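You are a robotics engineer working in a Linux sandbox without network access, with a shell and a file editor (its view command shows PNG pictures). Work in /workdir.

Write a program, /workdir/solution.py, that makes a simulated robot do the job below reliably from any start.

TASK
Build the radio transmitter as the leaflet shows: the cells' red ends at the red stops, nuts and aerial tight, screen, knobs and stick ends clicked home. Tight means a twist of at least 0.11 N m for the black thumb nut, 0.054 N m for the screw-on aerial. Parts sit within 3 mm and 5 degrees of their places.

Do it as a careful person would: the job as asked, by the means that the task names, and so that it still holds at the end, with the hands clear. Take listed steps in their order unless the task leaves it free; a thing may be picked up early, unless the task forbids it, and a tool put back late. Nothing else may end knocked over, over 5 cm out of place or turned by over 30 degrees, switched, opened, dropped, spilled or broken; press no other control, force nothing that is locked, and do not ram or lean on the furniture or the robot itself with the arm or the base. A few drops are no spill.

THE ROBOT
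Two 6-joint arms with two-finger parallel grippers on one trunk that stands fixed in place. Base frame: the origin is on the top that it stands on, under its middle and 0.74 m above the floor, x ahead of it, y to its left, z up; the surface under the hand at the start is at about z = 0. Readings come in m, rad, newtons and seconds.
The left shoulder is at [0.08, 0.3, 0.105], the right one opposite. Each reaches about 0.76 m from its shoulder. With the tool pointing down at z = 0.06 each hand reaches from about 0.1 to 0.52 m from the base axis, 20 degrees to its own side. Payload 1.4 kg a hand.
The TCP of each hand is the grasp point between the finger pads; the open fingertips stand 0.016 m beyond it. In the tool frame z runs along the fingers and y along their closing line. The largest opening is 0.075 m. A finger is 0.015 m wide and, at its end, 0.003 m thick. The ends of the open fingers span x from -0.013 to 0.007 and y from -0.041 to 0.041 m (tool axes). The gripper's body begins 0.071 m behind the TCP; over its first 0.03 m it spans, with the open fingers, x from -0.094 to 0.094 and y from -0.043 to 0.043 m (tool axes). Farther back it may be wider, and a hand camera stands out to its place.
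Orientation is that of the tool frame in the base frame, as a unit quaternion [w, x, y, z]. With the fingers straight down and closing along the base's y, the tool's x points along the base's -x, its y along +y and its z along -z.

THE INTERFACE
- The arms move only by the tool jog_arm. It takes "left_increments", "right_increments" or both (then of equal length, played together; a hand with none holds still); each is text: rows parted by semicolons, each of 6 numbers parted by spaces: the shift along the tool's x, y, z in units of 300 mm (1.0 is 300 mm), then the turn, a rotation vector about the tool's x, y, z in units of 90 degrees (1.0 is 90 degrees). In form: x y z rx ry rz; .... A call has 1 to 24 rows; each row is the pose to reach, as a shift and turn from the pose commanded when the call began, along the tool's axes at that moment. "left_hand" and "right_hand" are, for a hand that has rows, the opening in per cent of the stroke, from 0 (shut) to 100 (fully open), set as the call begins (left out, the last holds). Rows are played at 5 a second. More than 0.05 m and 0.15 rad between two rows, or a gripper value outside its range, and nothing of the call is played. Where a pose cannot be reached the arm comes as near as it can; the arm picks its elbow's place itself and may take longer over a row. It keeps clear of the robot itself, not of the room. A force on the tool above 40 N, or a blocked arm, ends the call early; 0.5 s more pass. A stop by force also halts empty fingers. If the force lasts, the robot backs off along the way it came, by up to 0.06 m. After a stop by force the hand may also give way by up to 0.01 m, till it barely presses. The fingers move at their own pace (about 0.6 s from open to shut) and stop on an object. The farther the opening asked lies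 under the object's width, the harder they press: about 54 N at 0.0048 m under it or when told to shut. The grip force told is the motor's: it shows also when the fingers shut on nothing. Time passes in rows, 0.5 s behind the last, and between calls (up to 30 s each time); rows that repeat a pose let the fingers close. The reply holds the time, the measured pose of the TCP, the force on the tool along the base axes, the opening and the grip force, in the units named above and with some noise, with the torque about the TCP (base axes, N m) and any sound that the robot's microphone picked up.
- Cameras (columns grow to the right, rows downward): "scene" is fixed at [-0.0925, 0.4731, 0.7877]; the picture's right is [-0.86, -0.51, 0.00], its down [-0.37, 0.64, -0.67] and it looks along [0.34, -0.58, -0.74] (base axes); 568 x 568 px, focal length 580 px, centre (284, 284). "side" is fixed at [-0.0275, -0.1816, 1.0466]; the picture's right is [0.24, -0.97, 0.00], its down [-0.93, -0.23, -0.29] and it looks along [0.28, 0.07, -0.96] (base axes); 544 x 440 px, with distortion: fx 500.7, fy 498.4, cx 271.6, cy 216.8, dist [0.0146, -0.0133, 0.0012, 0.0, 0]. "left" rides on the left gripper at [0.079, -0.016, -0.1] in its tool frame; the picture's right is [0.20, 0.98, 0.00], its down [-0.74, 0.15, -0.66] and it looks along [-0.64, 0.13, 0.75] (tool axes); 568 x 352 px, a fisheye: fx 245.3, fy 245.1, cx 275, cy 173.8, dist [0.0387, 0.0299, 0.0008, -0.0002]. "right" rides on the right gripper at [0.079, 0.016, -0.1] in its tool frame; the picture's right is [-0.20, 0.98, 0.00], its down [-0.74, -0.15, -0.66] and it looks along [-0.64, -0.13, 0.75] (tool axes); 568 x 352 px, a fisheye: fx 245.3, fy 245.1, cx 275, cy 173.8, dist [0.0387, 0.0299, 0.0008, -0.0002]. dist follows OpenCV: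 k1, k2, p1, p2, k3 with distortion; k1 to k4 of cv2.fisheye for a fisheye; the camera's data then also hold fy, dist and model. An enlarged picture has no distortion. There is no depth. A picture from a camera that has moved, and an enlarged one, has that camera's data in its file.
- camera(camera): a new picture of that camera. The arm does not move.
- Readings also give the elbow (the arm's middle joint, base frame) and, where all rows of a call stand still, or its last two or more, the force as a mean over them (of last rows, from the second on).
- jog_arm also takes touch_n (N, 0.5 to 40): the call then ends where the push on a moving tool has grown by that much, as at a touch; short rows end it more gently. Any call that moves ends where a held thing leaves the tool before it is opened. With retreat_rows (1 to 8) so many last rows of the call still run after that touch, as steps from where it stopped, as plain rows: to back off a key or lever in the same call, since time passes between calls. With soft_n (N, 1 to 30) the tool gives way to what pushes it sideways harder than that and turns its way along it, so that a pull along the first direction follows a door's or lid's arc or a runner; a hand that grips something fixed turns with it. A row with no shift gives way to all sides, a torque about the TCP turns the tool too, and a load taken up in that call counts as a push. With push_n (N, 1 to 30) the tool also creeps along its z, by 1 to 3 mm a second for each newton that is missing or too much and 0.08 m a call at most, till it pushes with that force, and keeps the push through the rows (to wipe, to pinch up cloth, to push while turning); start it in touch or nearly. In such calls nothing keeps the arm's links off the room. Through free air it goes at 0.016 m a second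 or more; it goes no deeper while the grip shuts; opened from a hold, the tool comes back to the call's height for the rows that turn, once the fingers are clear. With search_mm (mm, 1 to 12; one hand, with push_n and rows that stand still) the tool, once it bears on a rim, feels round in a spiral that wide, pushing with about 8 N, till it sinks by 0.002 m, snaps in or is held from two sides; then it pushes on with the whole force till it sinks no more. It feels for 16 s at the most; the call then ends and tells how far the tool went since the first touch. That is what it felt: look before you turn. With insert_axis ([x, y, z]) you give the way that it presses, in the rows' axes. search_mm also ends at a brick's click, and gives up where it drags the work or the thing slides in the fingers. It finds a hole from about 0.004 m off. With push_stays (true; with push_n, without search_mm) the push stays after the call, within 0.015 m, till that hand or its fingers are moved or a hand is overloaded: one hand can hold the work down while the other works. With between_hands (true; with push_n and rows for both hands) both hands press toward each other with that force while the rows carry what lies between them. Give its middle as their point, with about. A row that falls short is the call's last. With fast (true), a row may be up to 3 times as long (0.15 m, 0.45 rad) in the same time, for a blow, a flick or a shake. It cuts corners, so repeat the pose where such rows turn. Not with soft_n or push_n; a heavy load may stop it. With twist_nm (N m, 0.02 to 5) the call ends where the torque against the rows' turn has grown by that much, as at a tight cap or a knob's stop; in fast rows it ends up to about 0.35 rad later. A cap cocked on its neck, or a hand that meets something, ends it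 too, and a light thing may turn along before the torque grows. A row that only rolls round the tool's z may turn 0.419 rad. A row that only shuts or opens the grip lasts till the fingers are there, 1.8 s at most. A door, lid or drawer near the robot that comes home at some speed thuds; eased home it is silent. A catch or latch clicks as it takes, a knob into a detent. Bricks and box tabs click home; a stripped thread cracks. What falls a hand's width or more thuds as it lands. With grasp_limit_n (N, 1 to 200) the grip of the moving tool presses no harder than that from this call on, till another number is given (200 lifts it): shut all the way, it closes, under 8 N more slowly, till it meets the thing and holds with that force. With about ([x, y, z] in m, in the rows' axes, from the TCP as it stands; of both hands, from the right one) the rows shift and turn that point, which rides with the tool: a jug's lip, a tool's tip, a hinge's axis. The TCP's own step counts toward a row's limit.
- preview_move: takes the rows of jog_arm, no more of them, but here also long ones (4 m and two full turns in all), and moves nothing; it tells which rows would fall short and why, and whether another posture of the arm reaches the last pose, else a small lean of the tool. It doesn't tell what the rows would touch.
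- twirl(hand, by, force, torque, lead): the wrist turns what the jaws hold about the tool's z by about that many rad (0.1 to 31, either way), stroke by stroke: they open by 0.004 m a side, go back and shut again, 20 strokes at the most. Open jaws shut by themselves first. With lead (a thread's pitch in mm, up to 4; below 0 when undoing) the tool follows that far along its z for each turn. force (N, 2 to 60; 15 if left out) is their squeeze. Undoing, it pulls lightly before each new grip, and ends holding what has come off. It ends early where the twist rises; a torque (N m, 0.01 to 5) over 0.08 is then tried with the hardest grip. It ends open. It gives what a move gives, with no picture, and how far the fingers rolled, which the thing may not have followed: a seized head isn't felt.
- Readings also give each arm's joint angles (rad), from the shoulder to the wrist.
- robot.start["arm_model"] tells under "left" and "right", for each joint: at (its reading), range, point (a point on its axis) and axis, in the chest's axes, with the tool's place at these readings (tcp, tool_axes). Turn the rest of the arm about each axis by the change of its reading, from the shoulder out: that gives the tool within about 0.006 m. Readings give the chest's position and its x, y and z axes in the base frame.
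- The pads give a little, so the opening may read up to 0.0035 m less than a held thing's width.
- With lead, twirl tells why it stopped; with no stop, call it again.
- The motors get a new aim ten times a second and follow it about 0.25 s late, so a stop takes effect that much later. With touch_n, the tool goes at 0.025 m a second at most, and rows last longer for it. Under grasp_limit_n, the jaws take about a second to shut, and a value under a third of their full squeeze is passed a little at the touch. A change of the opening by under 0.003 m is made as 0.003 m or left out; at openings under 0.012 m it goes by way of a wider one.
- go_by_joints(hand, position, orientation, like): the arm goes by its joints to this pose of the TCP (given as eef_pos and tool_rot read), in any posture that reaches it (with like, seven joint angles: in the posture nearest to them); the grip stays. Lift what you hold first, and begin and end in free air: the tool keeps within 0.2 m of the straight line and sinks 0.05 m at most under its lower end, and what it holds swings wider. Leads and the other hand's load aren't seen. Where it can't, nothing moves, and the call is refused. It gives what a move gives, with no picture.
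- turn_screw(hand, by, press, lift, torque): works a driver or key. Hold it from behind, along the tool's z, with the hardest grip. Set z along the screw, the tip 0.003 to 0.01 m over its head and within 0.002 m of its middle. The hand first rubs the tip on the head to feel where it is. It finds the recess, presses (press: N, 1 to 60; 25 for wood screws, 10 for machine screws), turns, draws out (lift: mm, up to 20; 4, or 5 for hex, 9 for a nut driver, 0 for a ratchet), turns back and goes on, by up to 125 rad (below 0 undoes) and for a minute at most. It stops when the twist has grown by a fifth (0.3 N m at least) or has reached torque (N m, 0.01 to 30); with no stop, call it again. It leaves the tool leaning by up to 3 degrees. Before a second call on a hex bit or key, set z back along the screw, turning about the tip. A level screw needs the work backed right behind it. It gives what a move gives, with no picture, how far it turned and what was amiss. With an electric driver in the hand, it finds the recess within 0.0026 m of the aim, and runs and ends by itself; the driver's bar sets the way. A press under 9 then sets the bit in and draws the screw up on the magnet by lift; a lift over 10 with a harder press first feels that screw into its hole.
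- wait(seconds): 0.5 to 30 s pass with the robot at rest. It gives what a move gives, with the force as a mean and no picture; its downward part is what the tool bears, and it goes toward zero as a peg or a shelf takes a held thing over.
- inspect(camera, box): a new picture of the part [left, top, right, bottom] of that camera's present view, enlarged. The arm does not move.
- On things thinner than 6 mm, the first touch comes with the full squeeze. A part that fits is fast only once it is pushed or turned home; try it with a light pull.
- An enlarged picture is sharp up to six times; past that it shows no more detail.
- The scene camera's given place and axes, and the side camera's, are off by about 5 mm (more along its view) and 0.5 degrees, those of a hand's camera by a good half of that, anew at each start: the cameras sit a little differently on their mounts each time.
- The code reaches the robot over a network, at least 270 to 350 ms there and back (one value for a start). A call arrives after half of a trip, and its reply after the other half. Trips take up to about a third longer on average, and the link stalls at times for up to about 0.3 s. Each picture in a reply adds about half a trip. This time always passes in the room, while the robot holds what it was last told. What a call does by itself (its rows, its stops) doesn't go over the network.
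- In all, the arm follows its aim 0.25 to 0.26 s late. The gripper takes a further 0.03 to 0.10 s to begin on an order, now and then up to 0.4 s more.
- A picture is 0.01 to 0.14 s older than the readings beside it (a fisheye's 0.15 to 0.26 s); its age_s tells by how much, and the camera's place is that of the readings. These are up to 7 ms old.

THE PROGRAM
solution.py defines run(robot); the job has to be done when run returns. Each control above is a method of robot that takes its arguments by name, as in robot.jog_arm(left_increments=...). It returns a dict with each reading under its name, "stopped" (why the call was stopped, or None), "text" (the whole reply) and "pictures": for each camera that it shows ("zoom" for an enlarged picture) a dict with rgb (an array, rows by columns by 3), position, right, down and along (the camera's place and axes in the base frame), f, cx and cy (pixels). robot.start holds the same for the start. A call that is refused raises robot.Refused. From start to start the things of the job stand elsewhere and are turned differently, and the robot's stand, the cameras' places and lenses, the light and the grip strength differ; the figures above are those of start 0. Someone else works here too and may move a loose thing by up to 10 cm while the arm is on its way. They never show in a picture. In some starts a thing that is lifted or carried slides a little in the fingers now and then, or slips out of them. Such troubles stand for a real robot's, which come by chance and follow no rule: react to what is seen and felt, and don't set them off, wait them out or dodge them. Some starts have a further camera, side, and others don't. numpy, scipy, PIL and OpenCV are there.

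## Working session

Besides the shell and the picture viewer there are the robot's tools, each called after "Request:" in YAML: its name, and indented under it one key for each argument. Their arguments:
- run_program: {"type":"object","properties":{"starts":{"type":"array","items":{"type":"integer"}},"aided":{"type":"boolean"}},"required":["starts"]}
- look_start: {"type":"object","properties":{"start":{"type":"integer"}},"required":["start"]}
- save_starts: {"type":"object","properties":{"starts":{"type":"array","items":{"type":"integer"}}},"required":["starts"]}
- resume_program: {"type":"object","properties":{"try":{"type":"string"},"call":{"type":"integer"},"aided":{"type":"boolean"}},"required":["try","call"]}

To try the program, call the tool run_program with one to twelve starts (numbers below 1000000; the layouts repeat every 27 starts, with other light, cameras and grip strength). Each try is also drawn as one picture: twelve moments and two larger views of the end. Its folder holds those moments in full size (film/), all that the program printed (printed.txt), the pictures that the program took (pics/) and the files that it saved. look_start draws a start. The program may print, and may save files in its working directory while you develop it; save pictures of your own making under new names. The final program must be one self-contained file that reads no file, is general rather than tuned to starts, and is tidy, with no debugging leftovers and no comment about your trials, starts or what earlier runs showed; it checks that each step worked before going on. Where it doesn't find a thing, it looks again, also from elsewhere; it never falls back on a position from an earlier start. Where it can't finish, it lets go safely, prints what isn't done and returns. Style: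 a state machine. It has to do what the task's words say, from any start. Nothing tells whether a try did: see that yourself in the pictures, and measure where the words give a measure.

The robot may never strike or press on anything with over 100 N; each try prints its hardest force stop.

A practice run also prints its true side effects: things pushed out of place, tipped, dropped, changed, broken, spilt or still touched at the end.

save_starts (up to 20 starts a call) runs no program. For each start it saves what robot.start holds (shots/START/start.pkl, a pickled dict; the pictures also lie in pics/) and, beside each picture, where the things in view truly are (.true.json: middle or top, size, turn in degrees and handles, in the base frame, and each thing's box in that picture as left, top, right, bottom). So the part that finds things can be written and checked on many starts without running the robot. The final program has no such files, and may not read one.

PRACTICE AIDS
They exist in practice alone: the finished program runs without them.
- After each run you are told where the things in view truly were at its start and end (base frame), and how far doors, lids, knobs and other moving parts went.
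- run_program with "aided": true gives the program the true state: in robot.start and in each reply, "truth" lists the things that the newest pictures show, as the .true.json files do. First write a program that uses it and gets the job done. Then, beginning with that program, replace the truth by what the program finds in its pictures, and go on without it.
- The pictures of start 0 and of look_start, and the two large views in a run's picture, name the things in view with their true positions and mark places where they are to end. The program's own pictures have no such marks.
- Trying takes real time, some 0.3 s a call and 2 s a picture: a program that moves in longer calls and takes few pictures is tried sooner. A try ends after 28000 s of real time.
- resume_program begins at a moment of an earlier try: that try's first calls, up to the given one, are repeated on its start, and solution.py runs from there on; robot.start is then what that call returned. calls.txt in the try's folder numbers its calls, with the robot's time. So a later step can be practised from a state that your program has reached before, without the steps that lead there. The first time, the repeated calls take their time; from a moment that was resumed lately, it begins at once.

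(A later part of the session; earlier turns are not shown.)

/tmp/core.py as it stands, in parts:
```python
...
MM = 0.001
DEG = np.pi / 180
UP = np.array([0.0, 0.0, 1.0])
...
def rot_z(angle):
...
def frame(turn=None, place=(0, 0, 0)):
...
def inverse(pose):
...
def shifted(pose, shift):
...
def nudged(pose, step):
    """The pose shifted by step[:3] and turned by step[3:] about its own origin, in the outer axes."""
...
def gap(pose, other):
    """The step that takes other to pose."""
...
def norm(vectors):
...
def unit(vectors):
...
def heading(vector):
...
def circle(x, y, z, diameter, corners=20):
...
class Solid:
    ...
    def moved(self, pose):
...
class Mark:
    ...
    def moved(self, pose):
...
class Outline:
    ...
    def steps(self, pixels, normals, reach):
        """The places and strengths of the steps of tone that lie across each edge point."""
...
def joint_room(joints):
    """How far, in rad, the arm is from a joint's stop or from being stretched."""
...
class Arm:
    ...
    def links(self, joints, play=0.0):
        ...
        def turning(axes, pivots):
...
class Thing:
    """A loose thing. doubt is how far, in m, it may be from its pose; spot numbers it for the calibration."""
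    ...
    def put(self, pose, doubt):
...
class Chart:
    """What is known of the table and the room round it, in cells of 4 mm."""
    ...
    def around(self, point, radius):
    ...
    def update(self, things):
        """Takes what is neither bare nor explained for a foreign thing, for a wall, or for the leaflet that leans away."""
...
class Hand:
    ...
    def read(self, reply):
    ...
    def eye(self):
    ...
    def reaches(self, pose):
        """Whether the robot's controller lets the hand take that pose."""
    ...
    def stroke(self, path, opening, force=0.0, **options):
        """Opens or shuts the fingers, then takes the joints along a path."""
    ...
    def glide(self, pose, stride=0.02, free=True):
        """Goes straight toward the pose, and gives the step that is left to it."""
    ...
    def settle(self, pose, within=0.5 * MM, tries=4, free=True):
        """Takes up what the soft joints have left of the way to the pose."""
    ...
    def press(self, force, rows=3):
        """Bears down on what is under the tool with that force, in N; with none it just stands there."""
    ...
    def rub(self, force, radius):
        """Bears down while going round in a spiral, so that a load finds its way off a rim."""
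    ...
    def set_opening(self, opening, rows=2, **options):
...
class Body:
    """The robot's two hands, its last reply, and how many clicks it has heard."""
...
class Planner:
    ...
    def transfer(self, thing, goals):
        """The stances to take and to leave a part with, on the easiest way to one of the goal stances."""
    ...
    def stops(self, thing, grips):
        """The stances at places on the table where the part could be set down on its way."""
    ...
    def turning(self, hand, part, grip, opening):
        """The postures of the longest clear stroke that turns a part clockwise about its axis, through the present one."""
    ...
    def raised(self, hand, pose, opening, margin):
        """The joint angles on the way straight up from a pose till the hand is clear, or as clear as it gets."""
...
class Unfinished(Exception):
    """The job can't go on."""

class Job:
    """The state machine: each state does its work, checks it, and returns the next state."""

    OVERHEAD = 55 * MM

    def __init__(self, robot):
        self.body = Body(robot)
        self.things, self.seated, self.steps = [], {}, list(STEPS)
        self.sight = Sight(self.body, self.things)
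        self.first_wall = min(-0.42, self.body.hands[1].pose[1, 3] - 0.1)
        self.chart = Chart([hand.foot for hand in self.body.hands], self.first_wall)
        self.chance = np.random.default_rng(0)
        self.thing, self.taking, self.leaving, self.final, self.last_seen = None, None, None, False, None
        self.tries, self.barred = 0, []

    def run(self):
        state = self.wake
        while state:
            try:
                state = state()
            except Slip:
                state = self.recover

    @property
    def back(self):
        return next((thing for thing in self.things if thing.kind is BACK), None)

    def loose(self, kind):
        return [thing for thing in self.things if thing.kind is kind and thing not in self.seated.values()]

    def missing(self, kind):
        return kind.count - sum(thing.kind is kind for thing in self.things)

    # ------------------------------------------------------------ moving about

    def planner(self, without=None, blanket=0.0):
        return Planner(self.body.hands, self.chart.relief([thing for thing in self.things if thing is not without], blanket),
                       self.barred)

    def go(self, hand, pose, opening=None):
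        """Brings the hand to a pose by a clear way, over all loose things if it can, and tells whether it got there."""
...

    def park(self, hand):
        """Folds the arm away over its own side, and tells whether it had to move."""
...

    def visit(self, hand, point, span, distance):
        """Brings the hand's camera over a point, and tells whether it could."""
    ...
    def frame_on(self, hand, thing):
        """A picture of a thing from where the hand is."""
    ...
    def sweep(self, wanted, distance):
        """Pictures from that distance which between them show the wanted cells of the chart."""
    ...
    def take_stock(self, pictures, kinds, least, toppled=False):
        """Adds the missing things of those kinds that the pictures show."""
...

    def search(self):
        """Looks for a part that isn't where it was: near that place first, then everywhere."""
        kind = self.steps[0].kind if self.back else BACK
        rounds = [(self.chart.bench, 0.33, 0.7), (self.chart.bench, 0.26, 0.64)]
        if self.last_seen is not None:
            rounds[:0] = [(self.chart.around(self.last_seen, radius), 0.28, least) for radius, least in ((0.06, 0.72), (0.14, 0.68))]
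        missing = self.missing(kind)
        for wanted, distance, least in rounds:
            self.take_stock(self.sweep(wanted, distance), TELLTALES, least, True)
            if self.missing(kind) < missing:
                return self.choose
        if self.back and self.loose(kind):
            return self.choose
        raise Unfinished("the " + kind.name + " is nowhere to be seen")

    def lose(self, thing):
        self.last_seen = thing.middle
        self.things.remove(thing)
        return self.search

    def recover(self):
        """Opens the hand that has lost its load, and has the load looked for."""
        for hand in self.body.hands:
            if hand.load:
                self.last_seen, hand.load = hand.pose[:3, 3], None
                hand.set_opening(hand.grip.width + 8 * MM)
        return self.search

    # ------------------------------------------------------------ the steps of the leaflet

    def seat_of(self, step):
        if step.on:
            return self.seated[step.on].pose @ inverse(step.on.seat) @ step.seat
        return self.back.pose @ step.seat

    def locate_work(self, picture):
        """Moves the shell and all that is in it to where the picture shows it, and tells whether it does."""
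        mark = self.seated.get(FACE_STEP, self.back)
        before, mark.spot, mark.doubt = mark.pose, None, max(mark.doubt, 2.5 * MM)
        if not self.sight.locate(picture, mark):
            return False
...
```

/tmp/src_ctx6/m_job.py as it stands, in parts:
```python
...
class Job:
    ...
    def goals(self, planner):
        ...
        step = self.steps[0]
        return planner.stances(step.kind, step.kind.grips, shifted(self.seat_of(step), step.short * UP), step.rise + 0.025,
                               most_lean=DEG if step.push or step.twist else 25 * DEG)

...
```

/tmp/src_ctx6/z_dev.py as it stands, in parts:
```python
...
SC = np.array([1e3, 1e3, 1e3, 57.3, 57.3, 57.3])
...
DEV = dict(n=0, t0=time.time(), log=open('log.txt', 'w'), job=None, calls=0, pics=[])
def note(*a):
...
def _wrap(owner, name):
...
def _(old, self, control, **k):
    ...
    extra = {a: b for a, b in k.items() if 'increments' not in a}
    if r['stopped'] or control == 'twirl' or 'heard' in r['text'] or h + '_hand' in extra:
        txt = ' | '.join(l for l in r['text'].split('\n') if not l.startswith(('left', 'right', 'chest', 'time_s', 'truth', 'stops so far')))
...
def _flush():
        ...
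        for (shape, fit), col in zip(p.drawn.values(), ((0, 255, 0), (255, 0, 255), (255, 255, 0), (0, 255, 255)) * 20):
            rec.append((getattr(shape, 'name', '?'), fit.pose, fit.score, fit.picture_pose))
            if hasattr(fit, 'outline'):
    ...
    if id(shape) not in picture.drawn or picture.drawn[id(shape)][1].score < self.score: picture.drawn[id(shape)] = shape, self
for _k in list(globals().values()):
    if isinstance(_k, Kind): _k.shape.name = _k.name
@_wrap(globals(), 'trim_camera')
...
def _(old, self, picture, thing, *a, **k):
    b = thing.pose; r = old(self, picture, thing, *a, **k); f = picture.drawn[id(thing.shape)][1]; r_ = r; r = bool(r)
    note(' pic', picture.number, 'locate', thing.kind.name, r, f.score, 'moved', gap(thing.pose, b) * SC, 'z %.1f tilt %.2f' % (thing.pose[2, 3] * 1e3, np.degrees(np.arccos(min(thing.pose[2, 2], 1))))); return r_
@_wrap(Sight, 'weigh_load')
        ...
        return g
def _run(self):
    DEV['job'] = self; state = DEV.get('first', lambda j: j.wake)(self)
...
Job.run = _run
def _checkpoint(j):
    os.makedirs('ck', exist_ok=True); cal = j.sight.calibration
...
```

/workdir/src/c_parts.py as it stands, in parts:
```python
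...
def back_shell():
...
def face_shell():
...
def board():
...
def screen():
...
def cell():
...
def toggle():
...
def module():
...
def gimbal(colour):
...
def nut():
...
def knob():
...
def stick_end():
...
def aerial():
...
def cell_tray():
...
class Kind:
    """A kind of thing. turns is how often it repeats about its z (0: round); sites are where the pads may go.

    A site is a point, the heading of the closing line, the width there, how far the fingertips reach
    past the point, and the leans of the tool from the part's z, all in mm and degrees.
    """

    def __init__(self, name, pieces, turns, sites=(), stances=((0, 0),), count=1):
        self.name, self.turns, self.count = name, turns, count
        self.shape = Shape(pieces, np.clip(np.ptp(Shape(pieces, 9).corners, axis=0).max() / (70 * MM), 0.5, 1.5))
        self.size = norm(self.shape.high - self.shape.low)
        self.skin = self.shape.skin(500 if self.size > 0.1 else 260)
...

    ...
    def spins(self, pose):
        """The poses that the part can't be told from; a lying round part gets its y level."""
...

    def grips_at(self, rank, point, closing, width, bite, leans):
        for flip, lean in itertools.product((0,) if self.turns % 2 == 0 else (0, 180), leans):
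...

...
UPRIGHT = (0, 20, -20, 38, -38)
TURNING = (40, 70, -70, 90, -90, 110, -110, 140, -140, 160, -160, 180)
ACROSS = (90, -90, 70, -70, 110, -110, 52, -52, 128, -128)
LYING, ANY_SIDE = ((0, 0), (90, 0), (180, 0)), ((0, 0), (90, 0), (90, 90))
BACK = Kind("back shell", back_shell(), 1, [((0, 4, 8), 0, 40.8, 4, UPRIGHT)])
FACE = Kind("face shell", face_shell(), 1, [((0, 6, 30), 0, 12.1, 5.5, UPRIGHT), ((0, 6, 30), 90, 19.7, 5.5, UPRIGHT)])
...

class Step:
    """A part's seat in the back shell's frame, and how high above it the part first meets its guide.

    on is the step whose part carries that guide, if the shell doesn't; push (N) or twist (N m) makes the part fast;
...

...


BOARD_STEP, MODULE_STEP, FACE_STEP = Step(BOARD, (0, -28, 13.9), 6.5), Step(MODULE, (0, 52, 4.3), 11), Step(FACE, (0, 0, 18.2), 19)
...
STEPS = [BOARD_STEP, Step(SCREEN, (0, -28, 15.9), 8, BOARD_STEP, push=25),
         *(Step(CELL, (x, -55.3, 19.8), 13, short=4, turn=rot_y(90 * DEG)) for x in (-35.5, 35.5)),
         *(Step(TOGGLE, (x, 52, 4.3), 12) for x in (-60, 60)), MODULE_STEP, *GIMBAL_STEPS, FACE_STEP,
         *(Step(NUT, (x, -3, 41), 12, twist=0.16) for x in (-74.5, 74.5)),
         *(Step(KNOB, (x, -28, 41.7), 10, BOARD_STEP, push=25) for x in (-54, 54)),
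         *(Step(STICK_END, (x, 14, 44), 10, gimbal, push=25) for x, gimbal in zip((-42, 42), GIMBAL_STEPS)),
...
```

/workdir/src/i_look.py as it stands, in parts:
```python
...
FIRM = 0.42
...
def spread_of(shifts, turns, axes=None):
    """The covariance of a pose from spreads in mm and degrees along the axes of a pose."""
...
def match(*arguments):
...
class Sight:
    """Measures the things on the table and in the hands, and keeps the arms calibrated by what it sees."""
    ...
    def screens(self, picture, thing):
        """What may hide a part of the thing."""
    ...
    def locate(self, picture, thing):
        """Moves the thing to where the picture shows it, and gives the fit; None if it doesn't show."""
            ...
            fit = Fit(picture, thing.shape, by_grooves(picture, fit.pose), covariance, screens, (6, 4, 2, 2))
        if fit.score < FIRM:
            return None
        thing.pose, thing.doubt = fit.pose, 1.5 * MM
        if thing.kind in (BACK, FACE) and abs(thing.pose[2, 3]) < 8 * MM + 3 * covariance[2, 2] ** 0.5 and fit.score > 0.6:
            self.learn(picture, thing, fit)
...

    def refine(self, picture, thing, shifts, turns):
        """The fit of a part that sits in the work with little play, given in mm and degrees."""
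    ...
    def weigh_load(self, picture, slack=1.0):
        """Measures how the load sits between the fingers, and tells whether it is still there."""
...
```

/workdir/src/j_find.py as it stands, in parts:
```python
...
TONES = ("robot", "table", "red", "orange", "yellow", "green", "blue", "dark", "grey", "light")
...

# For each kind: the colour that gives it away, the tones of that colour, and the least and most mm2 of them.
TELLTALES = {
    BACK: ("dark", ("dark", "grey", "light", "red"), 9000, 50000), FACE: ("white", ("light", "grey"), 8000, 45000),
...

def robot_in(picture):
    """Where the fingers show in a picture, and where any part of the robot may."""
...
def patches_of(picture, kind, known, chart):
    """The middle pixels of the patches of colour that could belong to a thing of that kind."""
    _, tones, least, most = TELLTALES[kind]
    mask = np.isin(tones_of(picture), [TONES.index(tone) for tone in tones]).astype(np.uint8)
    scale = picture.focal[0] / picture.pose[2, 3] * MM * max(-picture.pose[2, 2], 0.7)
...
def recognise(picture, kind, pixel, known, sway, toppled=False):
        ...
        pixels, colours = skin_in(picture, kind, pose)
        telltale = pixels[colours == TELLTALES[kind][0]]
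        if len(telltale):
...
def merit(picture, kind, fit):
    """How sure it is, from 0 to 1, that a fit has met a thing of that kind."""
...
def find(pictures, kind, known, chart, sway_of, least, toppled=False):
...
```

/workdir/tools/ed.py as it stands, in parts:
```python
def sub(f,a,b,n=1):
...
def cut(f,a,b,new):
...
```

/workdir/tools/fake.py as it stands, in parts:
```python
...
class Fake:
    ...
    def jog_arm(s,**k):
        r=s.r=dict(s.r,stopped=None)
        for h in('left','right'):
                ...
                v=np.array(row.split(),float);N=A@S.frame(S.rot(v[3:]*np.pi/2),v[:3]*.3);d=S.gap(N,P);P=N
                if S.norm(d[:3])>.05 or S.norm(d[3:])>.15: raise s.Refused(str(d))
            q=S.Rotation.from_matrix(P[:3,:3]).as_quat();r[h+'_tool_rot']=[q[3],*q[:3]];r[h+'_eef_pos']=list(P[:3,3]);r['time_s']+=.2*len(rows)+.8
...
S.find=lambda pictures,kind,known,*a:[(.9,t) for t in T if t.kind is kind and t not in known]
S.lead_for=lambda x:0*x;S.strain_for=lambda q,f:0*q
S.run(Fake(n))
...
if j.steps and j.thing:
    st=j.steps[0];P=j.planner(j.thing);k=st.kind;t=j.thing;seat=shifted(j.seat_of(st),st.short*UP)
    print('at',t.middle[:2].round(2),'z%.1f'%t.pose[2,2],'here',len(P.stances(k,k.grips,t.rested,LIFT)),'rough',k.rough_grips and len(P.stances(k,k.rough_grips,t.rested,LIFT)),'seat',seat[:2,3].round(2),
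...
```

View /workdir/view/m.jpg

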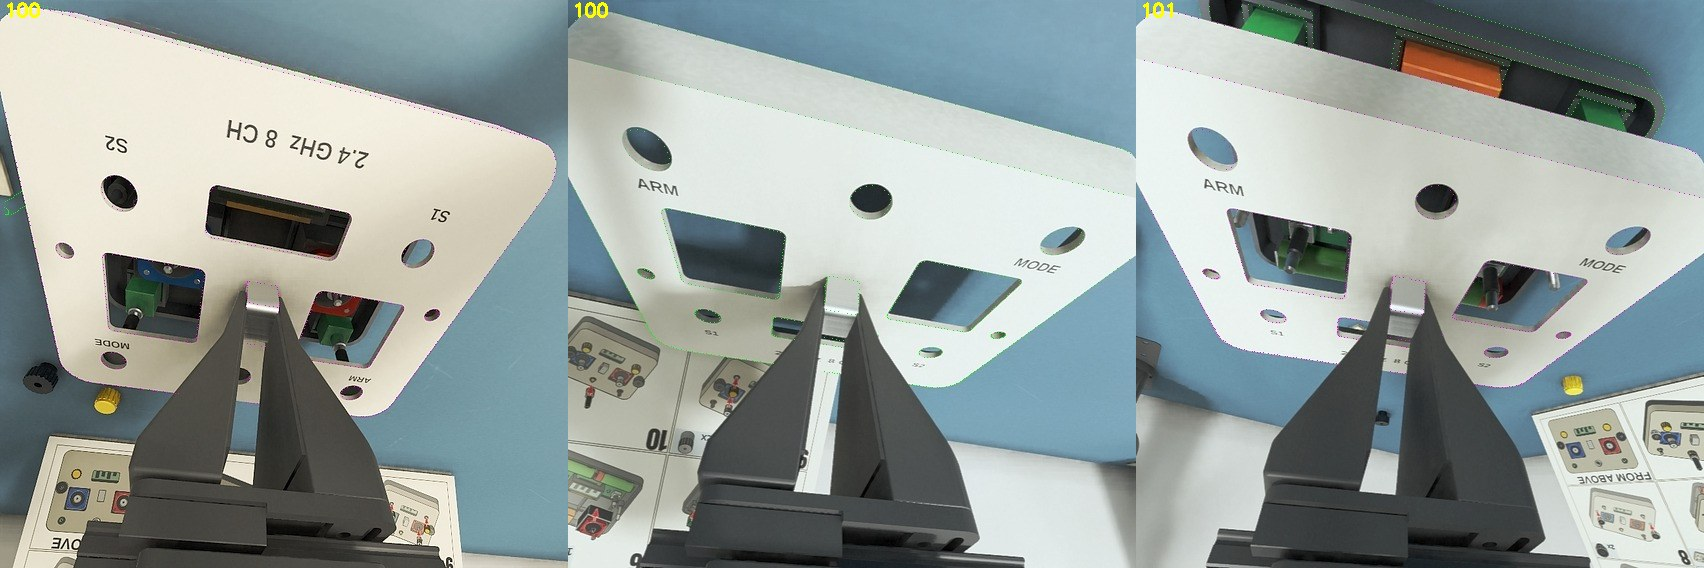

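```bash
cd /workdir; export OMP_NUM_THREADS=1 OPENBLAS_NUM_THREADS=1
PYTHONPATH=tools python - <<'E'
from ed import *
# telltales become part of the kinds
cut('j_find.py','# For each kind: the colour','def robot_in','\n')
sub('j_find.py','TELLTALES[kind][0]','kind.telltale[0]')
sub('j_find.py','TELLTALES[kind]','kind.telltale')
sub('c_parts.py','''    A site is a point, the heading of the closing line, the width there, how far the fingertips reach
    past the point, and the leans of the tool from the part's z, all in mm and degrees.
    """

    def __init__(self, name, pieces, turns, sites=(), stances=((0, 0),), count=1):
        self.name, self.turns, self.count = name, turns, count
''','''    A site is a point, the heading of the closing line, the width there, how far the fingertips reach
    past the point, and the leans of the tool from the part's z, all in mm and degrees.
    telltale is the colour that gives it away, the tones in which that shows, and the least and most mm2 of them.
    """

    def __init__(self, name, pieces, turns, telltale, sites=(), stances=((0, 0),), count=1):
        self.name, self.turns, self.telltale, self.count = name, turns, telltale, count
''')
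cut('c_parts.py','BACK = Kind(','\n\nclass Step','''EVERY_WAY = UPRIGHT + TURNING
BACK = Kind("back shell", back_shell(), 1, ("dark", "dark grey light red", 9000, 50000))
FACE = Kind("face shell", face_shell(), 1, ("white", "light grey", 8000, 45000),
            [((0, 6, 30), 0, 12.1, 5.5, UPRIGHT), ((0, 6, 30), 90, 19.7, 5.5, UPRIGHT)])
BOARD = Kind("board", board(), 1, ("green", "green", 500, 5000),
             [((0, 0, 7), 90, 12.15, 4, UPRIGHT), ((0, 0, 7), 0, 31.1, 4, UPRIGHT)])
SCREEN = Kind("screen", screen(), 1, ("orange", "orange yellow", 20, 500),
              [((0, 0, 15), 90, 24.1, 6, UPRIGHT), ((0, 0, 15), 0, 55.8, 6, EVERY_WAY)])
CELL = Kind("cell", cell(), 0, ("green", "green", 250, 2600),
            [((0, 0, z), 90, 18, 3, ACROSS) for z in (0, -6, 6, -13, 13)], ((90, 0),), 2)
TOGGLE = Kind("toggle", toggle(), 4, ("green", "green", 70, 1200), [((0, 0, 20), 90, 16, 5, EVERY_WAY)], ANY_SIDE[:2], 2)
MODULE = Kind("module", module(), 2, ("orange", "orange red yellow", 350, 2500),
              [((0, 0, 19), 90, 22, 4, EVERY_WAY), ((0, 0, 19), 0, 34, 4, EVERY_WAY)], ANY_SIDE)
RED_GIMBAL = Kind("red gimbal", gimbal("red"), 4, ("red", "red", 150, 1800), [((0, 0, 21), 90, 42, 5, EVERY_WAY)], ANY_SIDE[:2])
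BLUE_GIMBAL = Kind("blue gimbal", gimbal("blue"), 4, ("dark", "dark grey light blue", 700, 7000),
                   [((0, 0, 21), 90, 42, 5, EVERY_WAY)], ANY_SIDE[:2])
NUT = Kind("thumb nut", nut(), 0, ("dark", "dark", 130, 1600), [((0, 0, 13.5), 90, 21.8, 5.5, EVERY_WAY)], LYING, 2)
KNOB = Kind("knob", knob(), 0, ("yellow", "yellow orange", 100, 700), [((0, 0, 8), 90, 17.9, 5, EVERY_WAY)], LYING, 2)
STICK_END = Kind("stick end", stick_end(), 0, ("silver", "light grey", 50, 700), [((0, 0, 15.5), 90, 13.5, 5, EVERY_WAY)], LYING, 2)
AERIAL = Kind("aerial", aerial(), 0, ("gold", "orange yellow", 25, 350),
              [((0, 0, 13), 90, 15.3, 5, UPRIGHT), ((0, 0, 27), 90, 10.7, 4, (45,) + TURNING[1:])], ((0, 0), (93, 0)))
TRAY = Kind("cell tray", cell_tray(), 2, ("white", "light", 1500, 9000))
KINDS = (BACK, FACE, BOARD, RED_GIMBAL, BLUE_GIMBAL, MODULE, CELL, SCREEN, TOGGLE, KNOB, AERIAL, TRAY, NUT, STICK_END)
''')
sub('j_find.py','for tone in tones]).astype','for tone in tones.split()]).astype')
sub('i_look.py','''        if fit.score < FIRM:
            return None
        thing.pose, thing.doubt = fit.pose, 1.5 * MM
        if thing.kind in (BACK, FACE) and''','''        if fit.score < FIRM or kind in (BACK, FACE) and (fit.score < 0.5 or fit.count < 60):
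            return None
        thing.pose, thing.doubt = fit.pose, 1.5 * MM
        if kind in (BACK, FACE) and''')
sub('m_job.py','TELLTALES','KINDS')
cut('m_job.py','class Job:','    def loose(','''class Job:
    """The state machine: each state does its work, checks it, and returns the next state."""

    OVERHEAD = 55 * MM

    def __init__(self, robot):
        self.body = Body(robot)
        self.things, self.seated, self.steps = [], {}, list(STEPS)
        self.sight = Sight(self.body, self.things)
        self.first_wall = min(-0.42, self.body.hands[1].pose[1, 3] - 0.1)
        self.chart = Chart([hand.foot for hand in self.body.hands], self.first_wall)
        self.chance = np.random.default_rng(0)
        self.thing = self.taking = self.leaving = self.spin = self.last_seen = self.turning = None
        self.final, self.patience, self.barred, self.misses, self.clicks = False, 1.0, [], 0, 0

    def run(self):
        state = self.wake
        try:
            while state:
                try:
                    state = state()
                except Slip:
                    state = self.recover
        except (Unfinished, self.body.robot.Refused) as reason:
            self.give_up(reason)

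    def give_up(self, reason):
        """Puts down what is held, draws the hands back and tells what is left."""
        print("Not done:", ", ".join(step.kind.name for step in self.steps), "-", reason)
        self.patience = 1.0
        with contextlib.suppress(Unfinished, Slip, self.body.robot.Refused):
            while self.taking and self.hand.load:
                self.put_aside()()
        with contextlib.suppress(Slip, self.body.robot.Refused):
            self.withdraw()

    def spend(self, share):
        """Uses up a share of the patience that there is for one step."""
        self.patience -= share
        if self.patience < 0:
            raise Unfinished("the " + self.step.kind.name + " could not be put in")

    @property
    def step(self):
        return self.steps[0]

    @property
    def hand(self):
        return self.taking.hand

    @property
    def back(self):
        return next((thing for thing in self.things if thing.kind is BACK), None)

''')
s=open('src/m_job.py').read()
s=s[:s.index('    def search(self):')]+'''    def search(self):
        """Looks for a part that isn't where it was: near that place first, then everywhere."""
        kind = self.step.kind if self.back else BACK
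        rounds = [(self.chart.bench, 0.33, 0.7), (self.chart.bench, 0.26, 0.64)]
        if self.last_seen is not None:
            rounds[:0] = [(self.chart.around(self.last_seen, radius), 0.28, least) for radius, least in ((0.06, 0.72), (0.14, 0.68))]
        missing = self.missing(kind)
        for wanted, distance, least in rounds:
            self.take_stock(self.sweep(wanted, distance), [kind], least, True)
            if self.missing(kind) < missing:
                return self.choose
        if self.back and self.loose(kind):
            return self.choose
        raise Unfinished("the " + kind.name + " is nowhere to be seen")

    def lose(self, thing):
        self.last_seen = thing.middle
        self.things.remove(thing)
        return self.search

    def recover(self):
        """Opens the hand that has lost its load, and has the load looked for."""
        hand = self.hand
        self.last_seen, hand.load = hand.pose[:3, 3], None
        hand.set_opening(hand.grip.width + 8 * MM)
        return self.search

    def move_work(self, motion):
        for thing in (self.back, *self.seated.values()):
            thing.pose = motion @ thing.pose

    def locate_work(self, picture):
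        """Moves the shell and all that is in it to where the picture shows it, and tells whether it does."""
        mark = self.seated.get(FACE_STEP, self.back)
        seen = Thing(mark.kind, mark.pose, 2.5 * MM)
        if not self.sight.locate(picture, seen):
            return False
        self.move_work(seen.pose @ inverse(mark.pose))
        return True

    def track(self):
        """Has a free hand look for the shell, with all that is in it, round the place where it was."""
        self.spend(0.1)
        parts, before = [self.back, *self.seated.values()], self.back.pose
        pieces = [piece.moved(inverse(before) @ part.pose) for part in parts for piece in part.shape.pieces]
        work = Kind("radio", pieces, 1, ("white" if FACE_STEP in self.seated else "dark", " ".join(TONES[2:]), 9000, 60000))
        others = [thing for thing in self.things if thing not in parts]
        hands = [hand for hand in self.body.hands if not hand.load]
        for attempt, hand in zip(range(10), itertools.cycle(hands)):
            point = (before[:3, 3] + self.chance.normal(0, 0.012 * attempt, 3)) * [1, 1, 0]
            self.park(self.body.other(hand))
            if self.visit(hand, point, 0.15, 0.38):
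                for _, found in find([hand.picture(point, 0.2)], work, others, self.chart, self.sight.sway, 0.62)[:1]:
                    self.move_work(frame(rot_z(heading(found.pose[:3, 0])), found.pose[:3, 3] * [1, 1, 0]) @ inverse(before))
                    self.chart.update(self.things)
                    return self.reroute if self.hand.load else self.choose
        raise Unfinished("the shell is nowhere to be seen")

    # ------------------------------------------------------------ fetching a part

    @property
    def seat(self):
        step = self.step
        return self.seated[step.on].pose @ inverse(step.on.seat) @ step.seat if step.on else self.back.pose @ step.seat

    def goals(self, planner):
        """The stances in which the next part can be put in."""
        step = self.step
        return planner.stances(step.kind, step.kind.grips, shifted(self.seat, step.short * UP), step.rise + 0.012,
                               most_lean=DEG if step.push or step.twist else 25 * DEG, least_room=0.04)

    def choose(self):
        """Picks the next step's part, and how to bring it to its seat."""
        if not self.steps:
            return self.withdraw
        kind = self.step.kind
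        self.spend(0.025)
        if not self.back or not self.loose(kind):
            return self.search
        for self.thing in sorted(self.loose(kind), key=lambda thing: (thing is not self.thing, norm(thing.middle - self.back.middle))):
            planner = self.planner(self.thing)
            goals = self.goals(planner)
            taking, leaving = planner.transfer(self.thing, goals)
            if taking:
                self.taking, self.leaving, self.final = taking, leaving, leaving in goals.values()
                return self.approach
        self.spend(0.2)
        self.barred = []
        self.sweep((self.chart.around(self.thing.middle, 0.16) | self.chart.around(self.back.middle, 0.22)) & self.chart.puzzling, 0.25)
        return self.choose

    def hover(self, tool, opening):
        """The pose straight over a tool's pose that is clear of all loose things."""
        joints = self.planner(blanket=self.OVERHEAD).raised(self.hand, tool, opening, 5 * MM)[-1]
        return self.hand.arm.links(joints)[6, 0]

    def bar(self, stance):
        self.barred.append(stance)
        return self.reroute if self.hand.load else self.choose

    def approach(self):
        """Looks at the part from just above it."""
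        hand, thing, stance = self.hand, self.thing, self.taking
        self.park(self.body.other(hand))
        hand.set_opening(stance.opening, 1)
        for other in (stance, self.leaving):
            if not hand.reaches(shifted(other.tool, -2 * MM * UP)):
                return self.bar(other)
        if not self.go(hand, self.hover(stance.tool, stance.opening)):
            return self.bar(stance)
        before, thing.doubt = thing.middle, max(thing.doubt, 4 * MM)
        picture = self.frame_on(hand, thing)
        fit = self.sight.locate(picture, thing)
        if not fit or merit(picture, thing.kind, fit) < 0.5:
            return self.lose(thing)
        part = min(thing.kind.spins(thing.pose), key=lambda pose: norm(gap(pose, stance.part)[3:]))
        if norm(thing.middle - before) > 8 * MM or norm(gap(part, stance.part)[3:]) > 15 * DEG:
            return self.choose
        stance.part = part
        return self.grasp

    def grasp(self):
        """Lowers the open fingers round the part, shuts them and lifts it."""
        hand, thing, stance = self.hand, self.thing, self.taking
        tool, above = stance.part @ stance.grip.pose, hand.pose
        hand.glide(shifted(tool, 14 * MM * UP), stride=0.012)
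        if hand.glide(tool, stride=0.005)[2] > -3 * MM:
            hand.settle(tool, 0.7 * MM, 2)
            held = inverse(hand.pose) @ stance.part
            hand.set_opening(0, 4)
            if -5 * MM < hand.opening - stance.grip.width < 2 * MM:
                hand.anchor = hand.in_hand = self.squared(held, stance.grip)
                hand.load, hand.grip = thing, stance.grip
                self.things.remove(thing)
                hand.glide(shifted(hand.pose, 0.025 * UP), stride=0.01)
                self.sight.weigh_load(hand.picture(self.framing()))
                return self.carry if self.final else self.set_down
            hand.set_opening(stance.opening)
        hand.glide(above)
        self.spend(0.05)
        return self.bar(stance) if self.chance.random() < 0.5 else self.choose

    @staticmethod
    def squared(held, grip):
        """How a part sits in the hand once the pads have centred and squared it."""
        nominal = inverse(grip.pose)
        pivot = np.array([0, 0, 12 * MM])
        miss = gap(shifted(held, -pivot) @ inverse(shifted(nominal, -pivot)), np.eye(4)) * [1, 0, 1, 0, 1, 0]
        return frame(None, pivot) @ nudged(np.eye(4), miss) @ shifted(nominal, -pivot)

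    def framing(self, *others):
        """Points round the load, for a picture of it."""
        pose, shape = self.hand.pose @ self.hand.in_hand, self.hand.load.shape
        corners = carry(pose, shape.corners)
        return np.vstack([corners + unit(corners - carry(pose, shape.middle)) * 0.012, *others])

    def reroute(self):
        """Finds a new way to the seat for the load, or else a place on the table."""
        self.spend(0.03)
        self.leaving = self.goals(self.planner()).get((self.hand, self.hand.grip))
        return self.carry if self.leaving else self.put_aside

    def put_aside(self):
        """Finds a place on the table for the load."""
        self.spend(0.05)
        key = self.hand, self.hand.grip
        stances = [stop[key] for stop in self.planner().stops(self.thing, [self.hand.grip]) if key in stop]
        self.leaving = min(stances, key=lambda stance: stance.cost, default=self.taking)
        return self.set_down

    def set_down(self):
        """Stands the load on the table."""
        hand, thing, stance = self.hand, self.thing, self.leaving
        if not self.go(hand, shifted(stance.part, 0.02 * UP) @ inverse(hand.in_hand)):
            return self.bar(stance)
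        self.sight.weigh_load(hand.picture(self.framing()))
        tool = stance.part @ inverse(hand.in_hand)
        if hand.glide(shifted(tool, 3 * MM * UP), stride=0.006, free=False)[2] < -6 * MM:
            hand.glide(shifted(hand.pose, 0.03 * UP))
            return self.bar(stance)
        for _ in range(4):
            if hand.glide(shifted(tool, (min(hand.pose[2, 3] - tool[2, 3], 2 * MM) - 4 * MM) * UP), 0.002, free=False)[2] < -1.3 * MM:
                break
        self.release(stance.opening)
        return self.choose if self.sight.locate(self.frame_on(hand, thing), thing) else self.lose(thing)

    def let_go(self):
        """Counts the load among the things again, where it now is."""
        hand = self.hand
        thing, hand.load = hand.load, None
        thing.put(hand.pose @ hand.in_hand, 3 * MM)
        self.things.append(thing)

    def release(self, opening):
        """Eases the hand, opens it and draws it up."""
        hand = self.hand
        hand.press(0, 1)
        if hand.load:
            self.let_go()
        hand.set_opening(opening, 1)
        hand.glide(shifted(hand.pose, 0.03 * UP), stride=0.008)

    # ------------------------------------------------------------ putting a part in

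    def over_seat(self, height):
        """The tool's pose that holds the load so high over its seat."""
        return shifted(self.seat, height * self.back.pose[:3, 2]) @ self.spin @ inverse(self.hand.in_hand)

    @property
    def height(self):
        return self.hand.pose[2, 3] - self.over_seat(0)[2, 3]

    def carry(self):
        """Brings the load over its seat, and makes sure that the work is still there."""
        hand, step, before = self.hand, self.step, self.seat
        self.spin = frame(min((before[:3, :3].T @ pose[:3, :3] for pose in [self.leaving.part]), key=np.trace))
        hover = self.hover(self.over_seat(step.rise + 10 * MM), hand.opening)
        if step.kind is FACE:
            asides = [hover @ frame(None, [back, side * far, 0]) for far, back in ((0.15, 0), (0.13, -0.05), (0.13, 0.05)) for side in (-1, 1)]
            asides[:2] = sorted(asides[:2], key=lambda pose: norm(pose[:3, 3] - hand.pose[:3, 3]))
            looks = (hand.picture(carry(self.back.pose, BACK.shape.box)) for pose in asides
                     if joint_room(hand.arm.joints(pose)) > 0.05 and self.go(hand, pose))
            if not any(map(self.locate_work, looks)) and self.misses % 2 == 0:
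                self.misses += 1
                return self.track
            hover = self.hover(self.over_seat(step.rise + 10 * MM), hand.opening)
        if not self.go(hand, hover):
            return self.bar(self.leaving)
        if not self.study_seat():
            return self.track
        return self.reroute if norm(gap(self.seat, before) * [1, 1, 0, 0, 0, 0.08]) > 12 * MM else self.align

    def study_seat(self):
        """Measures the load and the work in one picture, and tells whether the work is there."""
        step = self.step
        picture = self.hand.picture(self.framing(carry(self.seat, circle(0, 0, 0, 70, 8)) + step.rise * UP))
        self.sight.weigh_load(picture)
        if step.kind is FACE:
            return True
        if not self.locate_work(picture):
            return False
        guide = self.seated.get(step.on, self.back)
        if step.on or FACE_STEP in self.seated:
            fit = self.sight.refine(picture, guide, [0.8, 0.8, 0.2], [0.2, 0.2, 0.5])
            if fit.score > FIRM:
                guide.pose = nudged(guide.pose, gap(fit.pose, guide.pose) * [1, 1, 0, 0, 0, 1])
        return True

    def align(self):
        """Holds the load just over its guide."""
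        hand, clear = self.hand, self.step.rise + 2.5 * MM
        for _ in range(4):
            target = self.over_seat(clear)
            miss = gap(target, hand.pose)
            if miss[2] < -6 * MM and norm(miss[:2]) > 2 * MM:
                hand.glide(shifted(target, -0.7 * miss[2] * UP))
            if norm(miss[:2]) < 1.5 * MM and abs(miss[2]) < 4 * MM:
                hand.settle(target, 0.45 * MM)
                return self.insert
            hand.settle(target, 1.5 * MM, 2)
            self.study_seat()
        return self.retry

    def retry(self):
        """Lifts the load off for another go; when that has failed too often, it is put down and taken anew."""
        self.spend(0.06)
        self.misses += 1
        self.hand.press(0, 1)
        self.hand.glide(shifted(self.hand.pose, max(self.step.rise + 10 * MM - self.height, 5 * MM) * UP), stride=0.005, free=False)
        if self.misses % 3:
            return self.carry
        self.barred.append(self.leaving)
        return self.put_aside

    def lower(self, height):
        """Lowers the load by stages, and tells whether nothing held it up."""
        for _ in range(8):
            before = self.height
            if before < height + 1.2 * MM:
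                return True
            left = self.hand.glide(self.over_seat(max(before - 5 * MM, height)), stride=0.003, free=False)
            if left[2] < -1.8 * MM or self.height > before - 0.3 * MM:
                return False
        return False

    def insert(self):
        """Lowers the load along its guide, and rubs it in where it catches on the rim."""
        hand, step = self.hand, self.step
        entered = step.rise - 2.5 * MM if step.push or step.twist else step.short + 2 * MM
        self.clicks = self.body.clicks
        if self.lower(step.short + 1 * MM):
            hand.settle(self.over_seat(step.short + 1 * MM), 0.5 * MM, 2, free=False)
        if not step.short or self.height > entered:
            hand.press(2.5)
        if self.height > entered:
            hand.rub(2, 3 * MM)
        if self.height > entered:
            self.study_seat()
        if self.height > entered:
            return self.retry
        return self.push if step.push else self.start_thread if step.twist else self.check

    def push(self):
        """Presses the load harder and harder till it clicks home."""
        for force in (10, 18, 25, 31, 36):
            if self.body.clicks > self.clicks:
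                break
            self.hand.press(force)
        return self.check if self.body.clicks > self.clicks else self.retry

    def start_thread(self):
        """Leaves the load standing on its thread, and works out the strokes that turn it."""
        hand = self.hand
        self.let_go()
        self.turning = self.planner(self.thing).turning(hand, shifted(self.seat, 2 * MM * UP) @ self.spin, hand.grip, self.leaving.opening)
        return self.run_down

    def along(self):
        """The number of the stroke's posture that the hand is nearest to."""
        return np.abs(self.turning[:, 5] - self.hand.joints[5]).argmin()

    def turn_back(self, number):
        """Opens the fingers and turns them back to that posture of the stroke."""
        path = self.turning[number:self.along() + 1][::2][::-1]
        self.hand.stroke(np.vstack([path, self.turning[number]]), self.hand.grip.width + 14 * MM, fast=True)

    def run_down(self):
        """Turns the part down its thread, stroke by stroke, till it bears on its seat."""
        hand, first = self.hand, max(len(self.turning) - 24, 0)
        for _ in range(60):
            ahead = self.turning[self.along() + 1:][:23]
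            if len(ahead) and hand.stroke(ahead, 0, 2, fast=True, twist_nm=0.4 * self.step.twist):
                return self.tighten
            self.turn_back(first)
        raise Unfinished("the " + self.step.kind.name + " does not come tight")

    def tighten(self):
        """Presses on the part, so that the work stays put, and turns it slowly till the twist is reached."""
        hand = self.hand
        self.spend(0.05)
        self.turn_back(max(len(self.turning) // 2 - 3, 0))
        hand.set_opening(0, 3)
        hand.press(8)
        ahead = self.turning[self.along():][:6]
        path = np.vstack([np.linspace(start, end, 5)[1:] for start, end in zip(ahead, ahead[1:])])
        if hand.stroke(path, None, 8, twist_nm=self.step.twist):
            return self.check
        hand.press(0, 1)
        return self.run_down

    def check(self):
        """Lets the part go, and looks whether it is in its seat."""
        hand, step, thing = self.hand, self.step, self.thing
        self.release(min(self.leaving.opening, hand.grip.width + (4 if step.short else 8) * MM))
        picture = hand.picture(carry(self.seat, circle(0, 0, 0, 180 if step.kind is FACE else 110, 8)))
        self.things.remove(thing)
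        if step.kind is not FACE:
            self.locate_work(picture)
        seat = thing.pose = self.seat
        self.things.append(thing)
        fit = match(picture, thing.shape, [seat], spread_of([0.7, 0.7, 4], [3, 3, 2]), self.sight.screens(picture, thing))
        miss = gap(fit.pose, seat)
        note("check", step.kind.name, fit.score, miss * SC)
        thing.pose = nudged(seat, miss * [1, 1, 0, 0, 0, 1])
        self.seated[self.steps.pop(0)] = thing
        self.patience, self.barred, self.misses = 1.0, [], 0
        return self.choose

    def withdraw(self):
        for hand in self.body.hands:
            self.park(hand)


def run(robot):
    Job(robot).run()
'''
s=s.replace("frame(min((before[:3, :3].T @ pose[:3, :3] for pose in [self.leaving.part]), key=np.trace))","frame(before[:3, :3].T @ self.leaving.part[:3, :3])")
open('src/m_job.py','w').write(s)
E
grep -n "def screens" -A7 src/i_look.py
```

```text
93:    def screens(self, picture, thing):
94-        """What may hide a part of the thing."""
95-        others = [other for other in self.things if other is not thing and norm(other.middle - thing.middle) < 0.2]
96-        hand = picture.hand
97-        held = [(hand.load.shape.solids, picture.tool @ hand.in_hand)] if hand.load else []
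98-        return picture.fingers + held + [(other.shape.solids, other.pose) for other in others]
99-
100-    def sway(self, hand, joints, point):
```

```bash
cd /workdir; export OMP_NUM_THREADS=1 OPENBLAS_NUM_THREADS=1; PYTHONPATH=tools python - <<'E'
from ed import *
sub('i_look.py','if other is not thing and norm','if other.pose is not thing.pose and norm')
sub('m_job.py','''        self.spin = frame(before[:3, :3].T @ self.leaving.part[:3, :3])
''','''        self.spin = frame(before[:3, :3].T @ step.kind.nearest(before, self.leaving.part)[:3, :3])
''')
sub('m_job.py','''min(thing.kind.spins(thing.pose), key=lambda pose: norm(gap(pose, stance.part)[3:]))''','thing.kind.nearest(thing.pose, stance.part)')
sub('c_parts.py','''    def grips_at(''','''    def nearest(self, pose, other):
        """Of the poses that the part can't be told from, the one that is turned most like the other."""
        return max(self.spins(pose), key=lambda spun: np.sum(spun[:3, :3] * other[:3, :3]))

    def grips_at(''')
cut('m_job.py','''        picture = hand.picture(carry(self.seat, circle(0, 0, 0, 180''','    def withdraw','''        for look in range(3):
            if look:
                self.visit(hand, self.seat[:3, 3], 0.05, 0.2)
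            picture = hand.picture(carry(self.seat, circle(0, 0, 0, 180 if step.kind is FACE else 110, 8)))
            self.locate_work(picture)
            fit = match(picture, thing.shape, [self.seat], spread_of([0.7, 0.7, 4], [3, 3, 2]), self.sight.screens(picture, thing))
            miss = gap(fit.pose, self.seat) * (fit.score > FIRM)
            if step.push or step.twist or fit.score > 0.5 and norm(miss[:2]) < 2.6 * MM and miss[2] < 4 * MM and norm(miss[3:]) < 4.5 * DEG:
                thing.pose = nudged(self.seat, miss * [1, 1, 0, 0, 0, 1])
                self.seated[self.steps.pop(0)] = thing
                self.patience, self.barred, self.misses = 1.0, [], 0
                return self.choose
        thing.pose = fit.pose
        return self.choose if fit.score > 0.55 else self.lose(thing)

''')
cut('z_dev.py','def _run(self):','def _checkpoint','''for _n in 'wake calibrate survey search recover track choose approach grasp reroute put_aside set_down carry align retry insert push start_thread run_down tighten check withdraw'.split():
    def _state(old, self, _n=_n):
        DEV['job'] = self
        if _n == 'wake' and 'first' in DEV: return DEV['first'](self)
        DEV['state'] = _n, self.steps[0].kind.name if self.steps else ''
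        note('==', *DEV['state'], 'pat %.2f real %.0f cpu %.0f' % (self.patience, time.time() - DEV['t0'], time.process_time()), *(['h %.1f' % (self.height * 1e3)] if _n in ('push', 'start_thread', 'check', 'retry') else []))
        if _n == 'choose': _checkpoint(self)
        if DEV.get('stop', lambda j, s: 0)(self, _n) or os.path.exists('/workdir/stop.txt') or time.time() - DEV['t0'] > DEV.get('limit', 3000): return None
        return DEV.get(_n, old)(self)
    _wrap(Job, _n)(_state)
@_wrap(Hand, 'press')
def _(old, self, force, *a):
    r = old(self, force, *a)
    if force: note('   press', force, gap(self.pose, DEV['job'].over_seat(0)) * SC)
    return r
@_wrap(Hand, 'rub')
def _(old, self, *a):
    r = old(self, *a); note('   rub', gap(self.pose, DEV['job'].over_seat(0)) * SC); return r
@_wrap(Hand, 'reaches')
def _(old, self, *a):
    r = old(self, *a); DEV['calls'] += 1
    if not r: note('   ORACLE bars', self.name, a[0][:3, 3])
    return r
@_wrap(Hand, 'stroke')
def _(old, self, path, *a, **k):
    q = self.joints[5]; r = old(self, path, *a, **k); note('   stroke', len(path), 'by %.2f' % (self.joints[5] - q), 'left', gap(self.arm.links(path[-1], self.play)[6, 0], self.pose) * SC); return r
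@_wrap(Job, 'go')
def _(old, self, hand, pose, *a):
    r = old(self, hand, pose, *a)
    if not r: note('   NOGO', hand.name, pose[:3, 3])
    return r
@_wrap(Sight, 'refine')
def _(old, self, picture, thing, *a):
    r = old(self, picture, thing, *a); note('   guide', thing.kind.name, r.score, r.count, gap(r.pose, thing.pose) * SC); return r
@_wrap(globals(), 'match')
def _(old, picture, shape, poses, *a):
    r = old(picture, shape, poses, *a)
    if DEV['state'][0] == 'check' and shape is DEV['job'].thing.shape: note('   seated?', shape.name, r.score, gap(r.pose, poses[0]) * SC)
    return r
@_wrap(globals(), 'print') if False else (lambda f: f)
def _(): pass
''')
sub('z_dev.py','''@_wrap(globals(), 'print') if False else (lambda f: f)
def _(): pass
''','')
sub('z_dev.py',"thing.kind.name, r, f.score, 'moved'","thing.kind.name, r, f.score, f.count, 'moved'")
sub('z_dev.py',"    if r['stopped'] or control == 'twirl' or 'heard' in r['text'] or h + '_hand' in extra:","    if r['stopped'] or 'heard' in r['text'] or extra.get(h + '_hand') == 0 and 'twist_nm' not in extra:")
sub('z_dev.py',"getattr(shape, 'name', '?')","shape.name")
sub('z_dev.py',"for _k in list(globals().values()):","Shape.name = '?'\nfor _k in list(globals().values()):")
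E
cat > exp/tight.py <<'E'

def _truth(j):
    p = j.hand.picture(carry(j.seat, circle(0, 0, 0, 110, 8))); s = j.seat[:3, 3]
    note('TRUTH', *[(t['name'][-9:], t['centre'], t['yaw'], t['tilt']) for t in p.truth or [] if 'face' in t['name'] or norm(np.array(t['centre'][:2]) - s[:2]) < .012])
    fit = match(p, j.thing.shape, [j.seat], spread_of([0.7, 0.7, 4], [1, 1, 2]), j.sight.screens(p, j.thing)); note('fit', fit.score, gap(fit.pose, j.seat) * SC)
    j.locate_work(p)
def _tighten(self):
    hand = self.hand; n = DEV['nth'] = DEV.get('nth', 0) + 1
    levels = {1: (.08, .11, .14, .17, .2, .25, .3, .4, .5), 2: (.16, .16, .16)}.get(n, (.05, .07, .09, .11, .14, .18, .25, .35)) if self.step.kind is NUT else (.05, .07, .09, .11, .14, .18, .25, .35)
    for level in levels:
        self.turn_back(max(len(self.turning) // 2 - 3, 0)); _truth(self)
        hand.set_opening(0, 3); hand.press(8)
        ahead = self.turning[self.along():][:9]
        path = np.vstack([np.linspace(start, end, 5)[1:] for start, end in zip(ahead, ahead[1:])])
        q = hand.joints[5]; stopped = hand.stroke(path, None, 8, twist_nm=level)
        note('LEVEL', level, bool(stopped), 'turned %.1f' % ((hand.joints[5] - q) / DEG), 'T', self.body.reply[hand.name + '_torque'], self.body.reply['text'].partition('heard:')[2][:40])
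        hand.press(0, 1)
        if not stopped or 'crack' in self.body.reply['text']: break
    self.turn_back(max(len(self.turning) // 2 - 3, 0)); _truth(self)
    return self.check
DEV['tighten'] = _tighten
_rd = Job.run_down
def _first(j, f=DEV['first']):
    r = f(j); j.steps[2:6] = []; return r
DEV['first'] = _first
E
sed -i 's/TELLTALES/KINDS/; s/seat_of(step)/seat/g; s/j.seat_of(st)/j.seat/' tools/plan.py tools/fake.py
python - <<'E'
s=open('/workdir/tools/fake.py').read()
s=s.replace("r=s.r=dict(s.r,stopped=None)","r=s.r=dict(s.r,stopped='torque' if 'twist_nm' in k and rng.random()<.6 else None,text='heard: snap' if DEV['state'][0]=='push' else '')").replace("S.norm(d[3:])>.15:","S.norm(d[3:])>(.45 if k.get('fast') else .15):")
s=s.replace("S.lead_for=lambda x:0*x","S.by_grooves=lambda p,x:x;S.lead_for=lambda x:0*x")
open('/workdir/tools/fake.py','w').write(s)
E
bash tools/build.sh src/z_dev.py; bash tools/fakeall.sh 2 12 4 9
```

```text
2531 solution.py
12 ^^^^^^^^^ NameError: name 'TELLTALES' is not defined plans 0 117 198.8 end real 14 cpu 16
2 ^^^^^^^^^ NameError: name 'TELLTALES' is not defined plans 0 116 177.0 end real 16 cpu 17
4 ^^^^^^^^^ NameError: name 'TELLTALES' is not defined plans 0 117 188.4 end real 15 cpu 16
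9 ^^^^^^^^^ NameError: name 'TELLTALES' is not defined plans 0 108 181.6 end real 14 cpu 15
```

```bash
cd /workdir; export OMP_NUM_THREADS=1 OPENBLAS_NUM_THREADS=1; grep -n "TELLTALES\|^from\|^class Unf" src/*.py; grep -n "def " src/m_job.py | head -24
```

```text
src/a_head.py:8:from scipy.spatial import cKDTree
src/a_head.py:9:from scipy.spatial.transform import Rotation
src/dev.py:3:from scipy.spatial.transform import Rotation as Rot
src/m_job.py:5:class Unfinished(Exception):
src/m_job.py:191:            if any(self.missing(kind) for kind in TELLTALES if kind is not TRAY):
src/m_job.py:192:                self.take_stock(self.sweep(self.chart.puzzling, distance), TELLTALES, least, True)
14:    def __init__(self, robot):
24:    def run(self):
35:    def give_up(self, reason):
45:    def spend(self, share):
52:    def step(self):
56:    def hand(self):
60:    def back(self):
63:    def loose(self, kind):
66:    def missing(self, kind):
71:    def planner(self, without=None, blanket=0.0):
75:    def go(self, hand, pose, opening=None):
87:    def park(self, hand):
98:    def visit(self, hand, point, span, distance):
104:    def frame_on(self, hand, thing):
111:    def wake(self):
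130:    def calibrate(self):
156:    def sweep(self, wanted, distance):
179:    def take_stock(self, pictures, kinds, least, toppled=False):
187:    def survey(self):
195:    def search(self):
210:    def lose(self, thing):
215:    def recover(self):
222:    def move_work(self, motion):
226:    def locate_work(self, picture):
```

```bash
cd /workdir; export OMP_NUM_THREADS=1 OPENBLAS_NUM_THREADS=1; sed -i 's/TELLTALES/KINDS/' src/m_job.py; rm -f src/dev.py src/zz_aid.py; bash tools/build.sh src/z_dev.py; bash tools/fakeall.sh 2 12 4 9; grep -c NOGO /tmp/fake/*/log.txt; grep -A14 "== start_thread" /tmp/fake/2/log.txt | head -24 | cut -c1-150
```

```text
2531 solution.py
12 Not done: thumb nut, thumb nut, knob, knob, stick end, stick end, aerial - the thumb nut could not be put in at [ 0.44 -0.22] z1.0 here 6 rough 4 seat [0.1 0.08] [] spots 9 plans 20 351 490.4 end real 20 cpu 22
2 Not done: thumb nut, thumb nut, knob, knob, stick end, stick end, aerial - the thumb nut could not be put in at [ 0.37 -0.33] z1.0 here 6 rough 2 seat [ 0.17 -0.1 ] [] spots 9 plans 24 393 529.6 end real 40 cpu 42
4 Not done: cell, toggle, toggle, module, red gimbal, blue gimbal, face shell, thumb nut, thumb nut, knob, knob, stick end, stick end, aerial - the cell could not be put in at [ 0.14 -0.07] z-0.0 here 52 rough 36 seat [0.16 0.18] [] spots 9 plans 13 263 373.6 end real 45 cpu 46
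9 Not done: face shell, thumb nut, thumb nut, knob, knob, stick end, stick end, aerial - the shell is nowhere to be seen at [0.43 0.3 ] z1.0 here 13 rough [] seat [0.38 0.09] [('l', 38), ('l', -20), ('l', -38), ('r', -38)] spots 9 plans 14 512 691.0 end real 29 cpu 30
/tmp/fake/12/log.txt:0
/tmp/fake/2/log.txt:0
/tmp/fake/4/log.txt:0
/tmp/fake/9/log.txt:0
```

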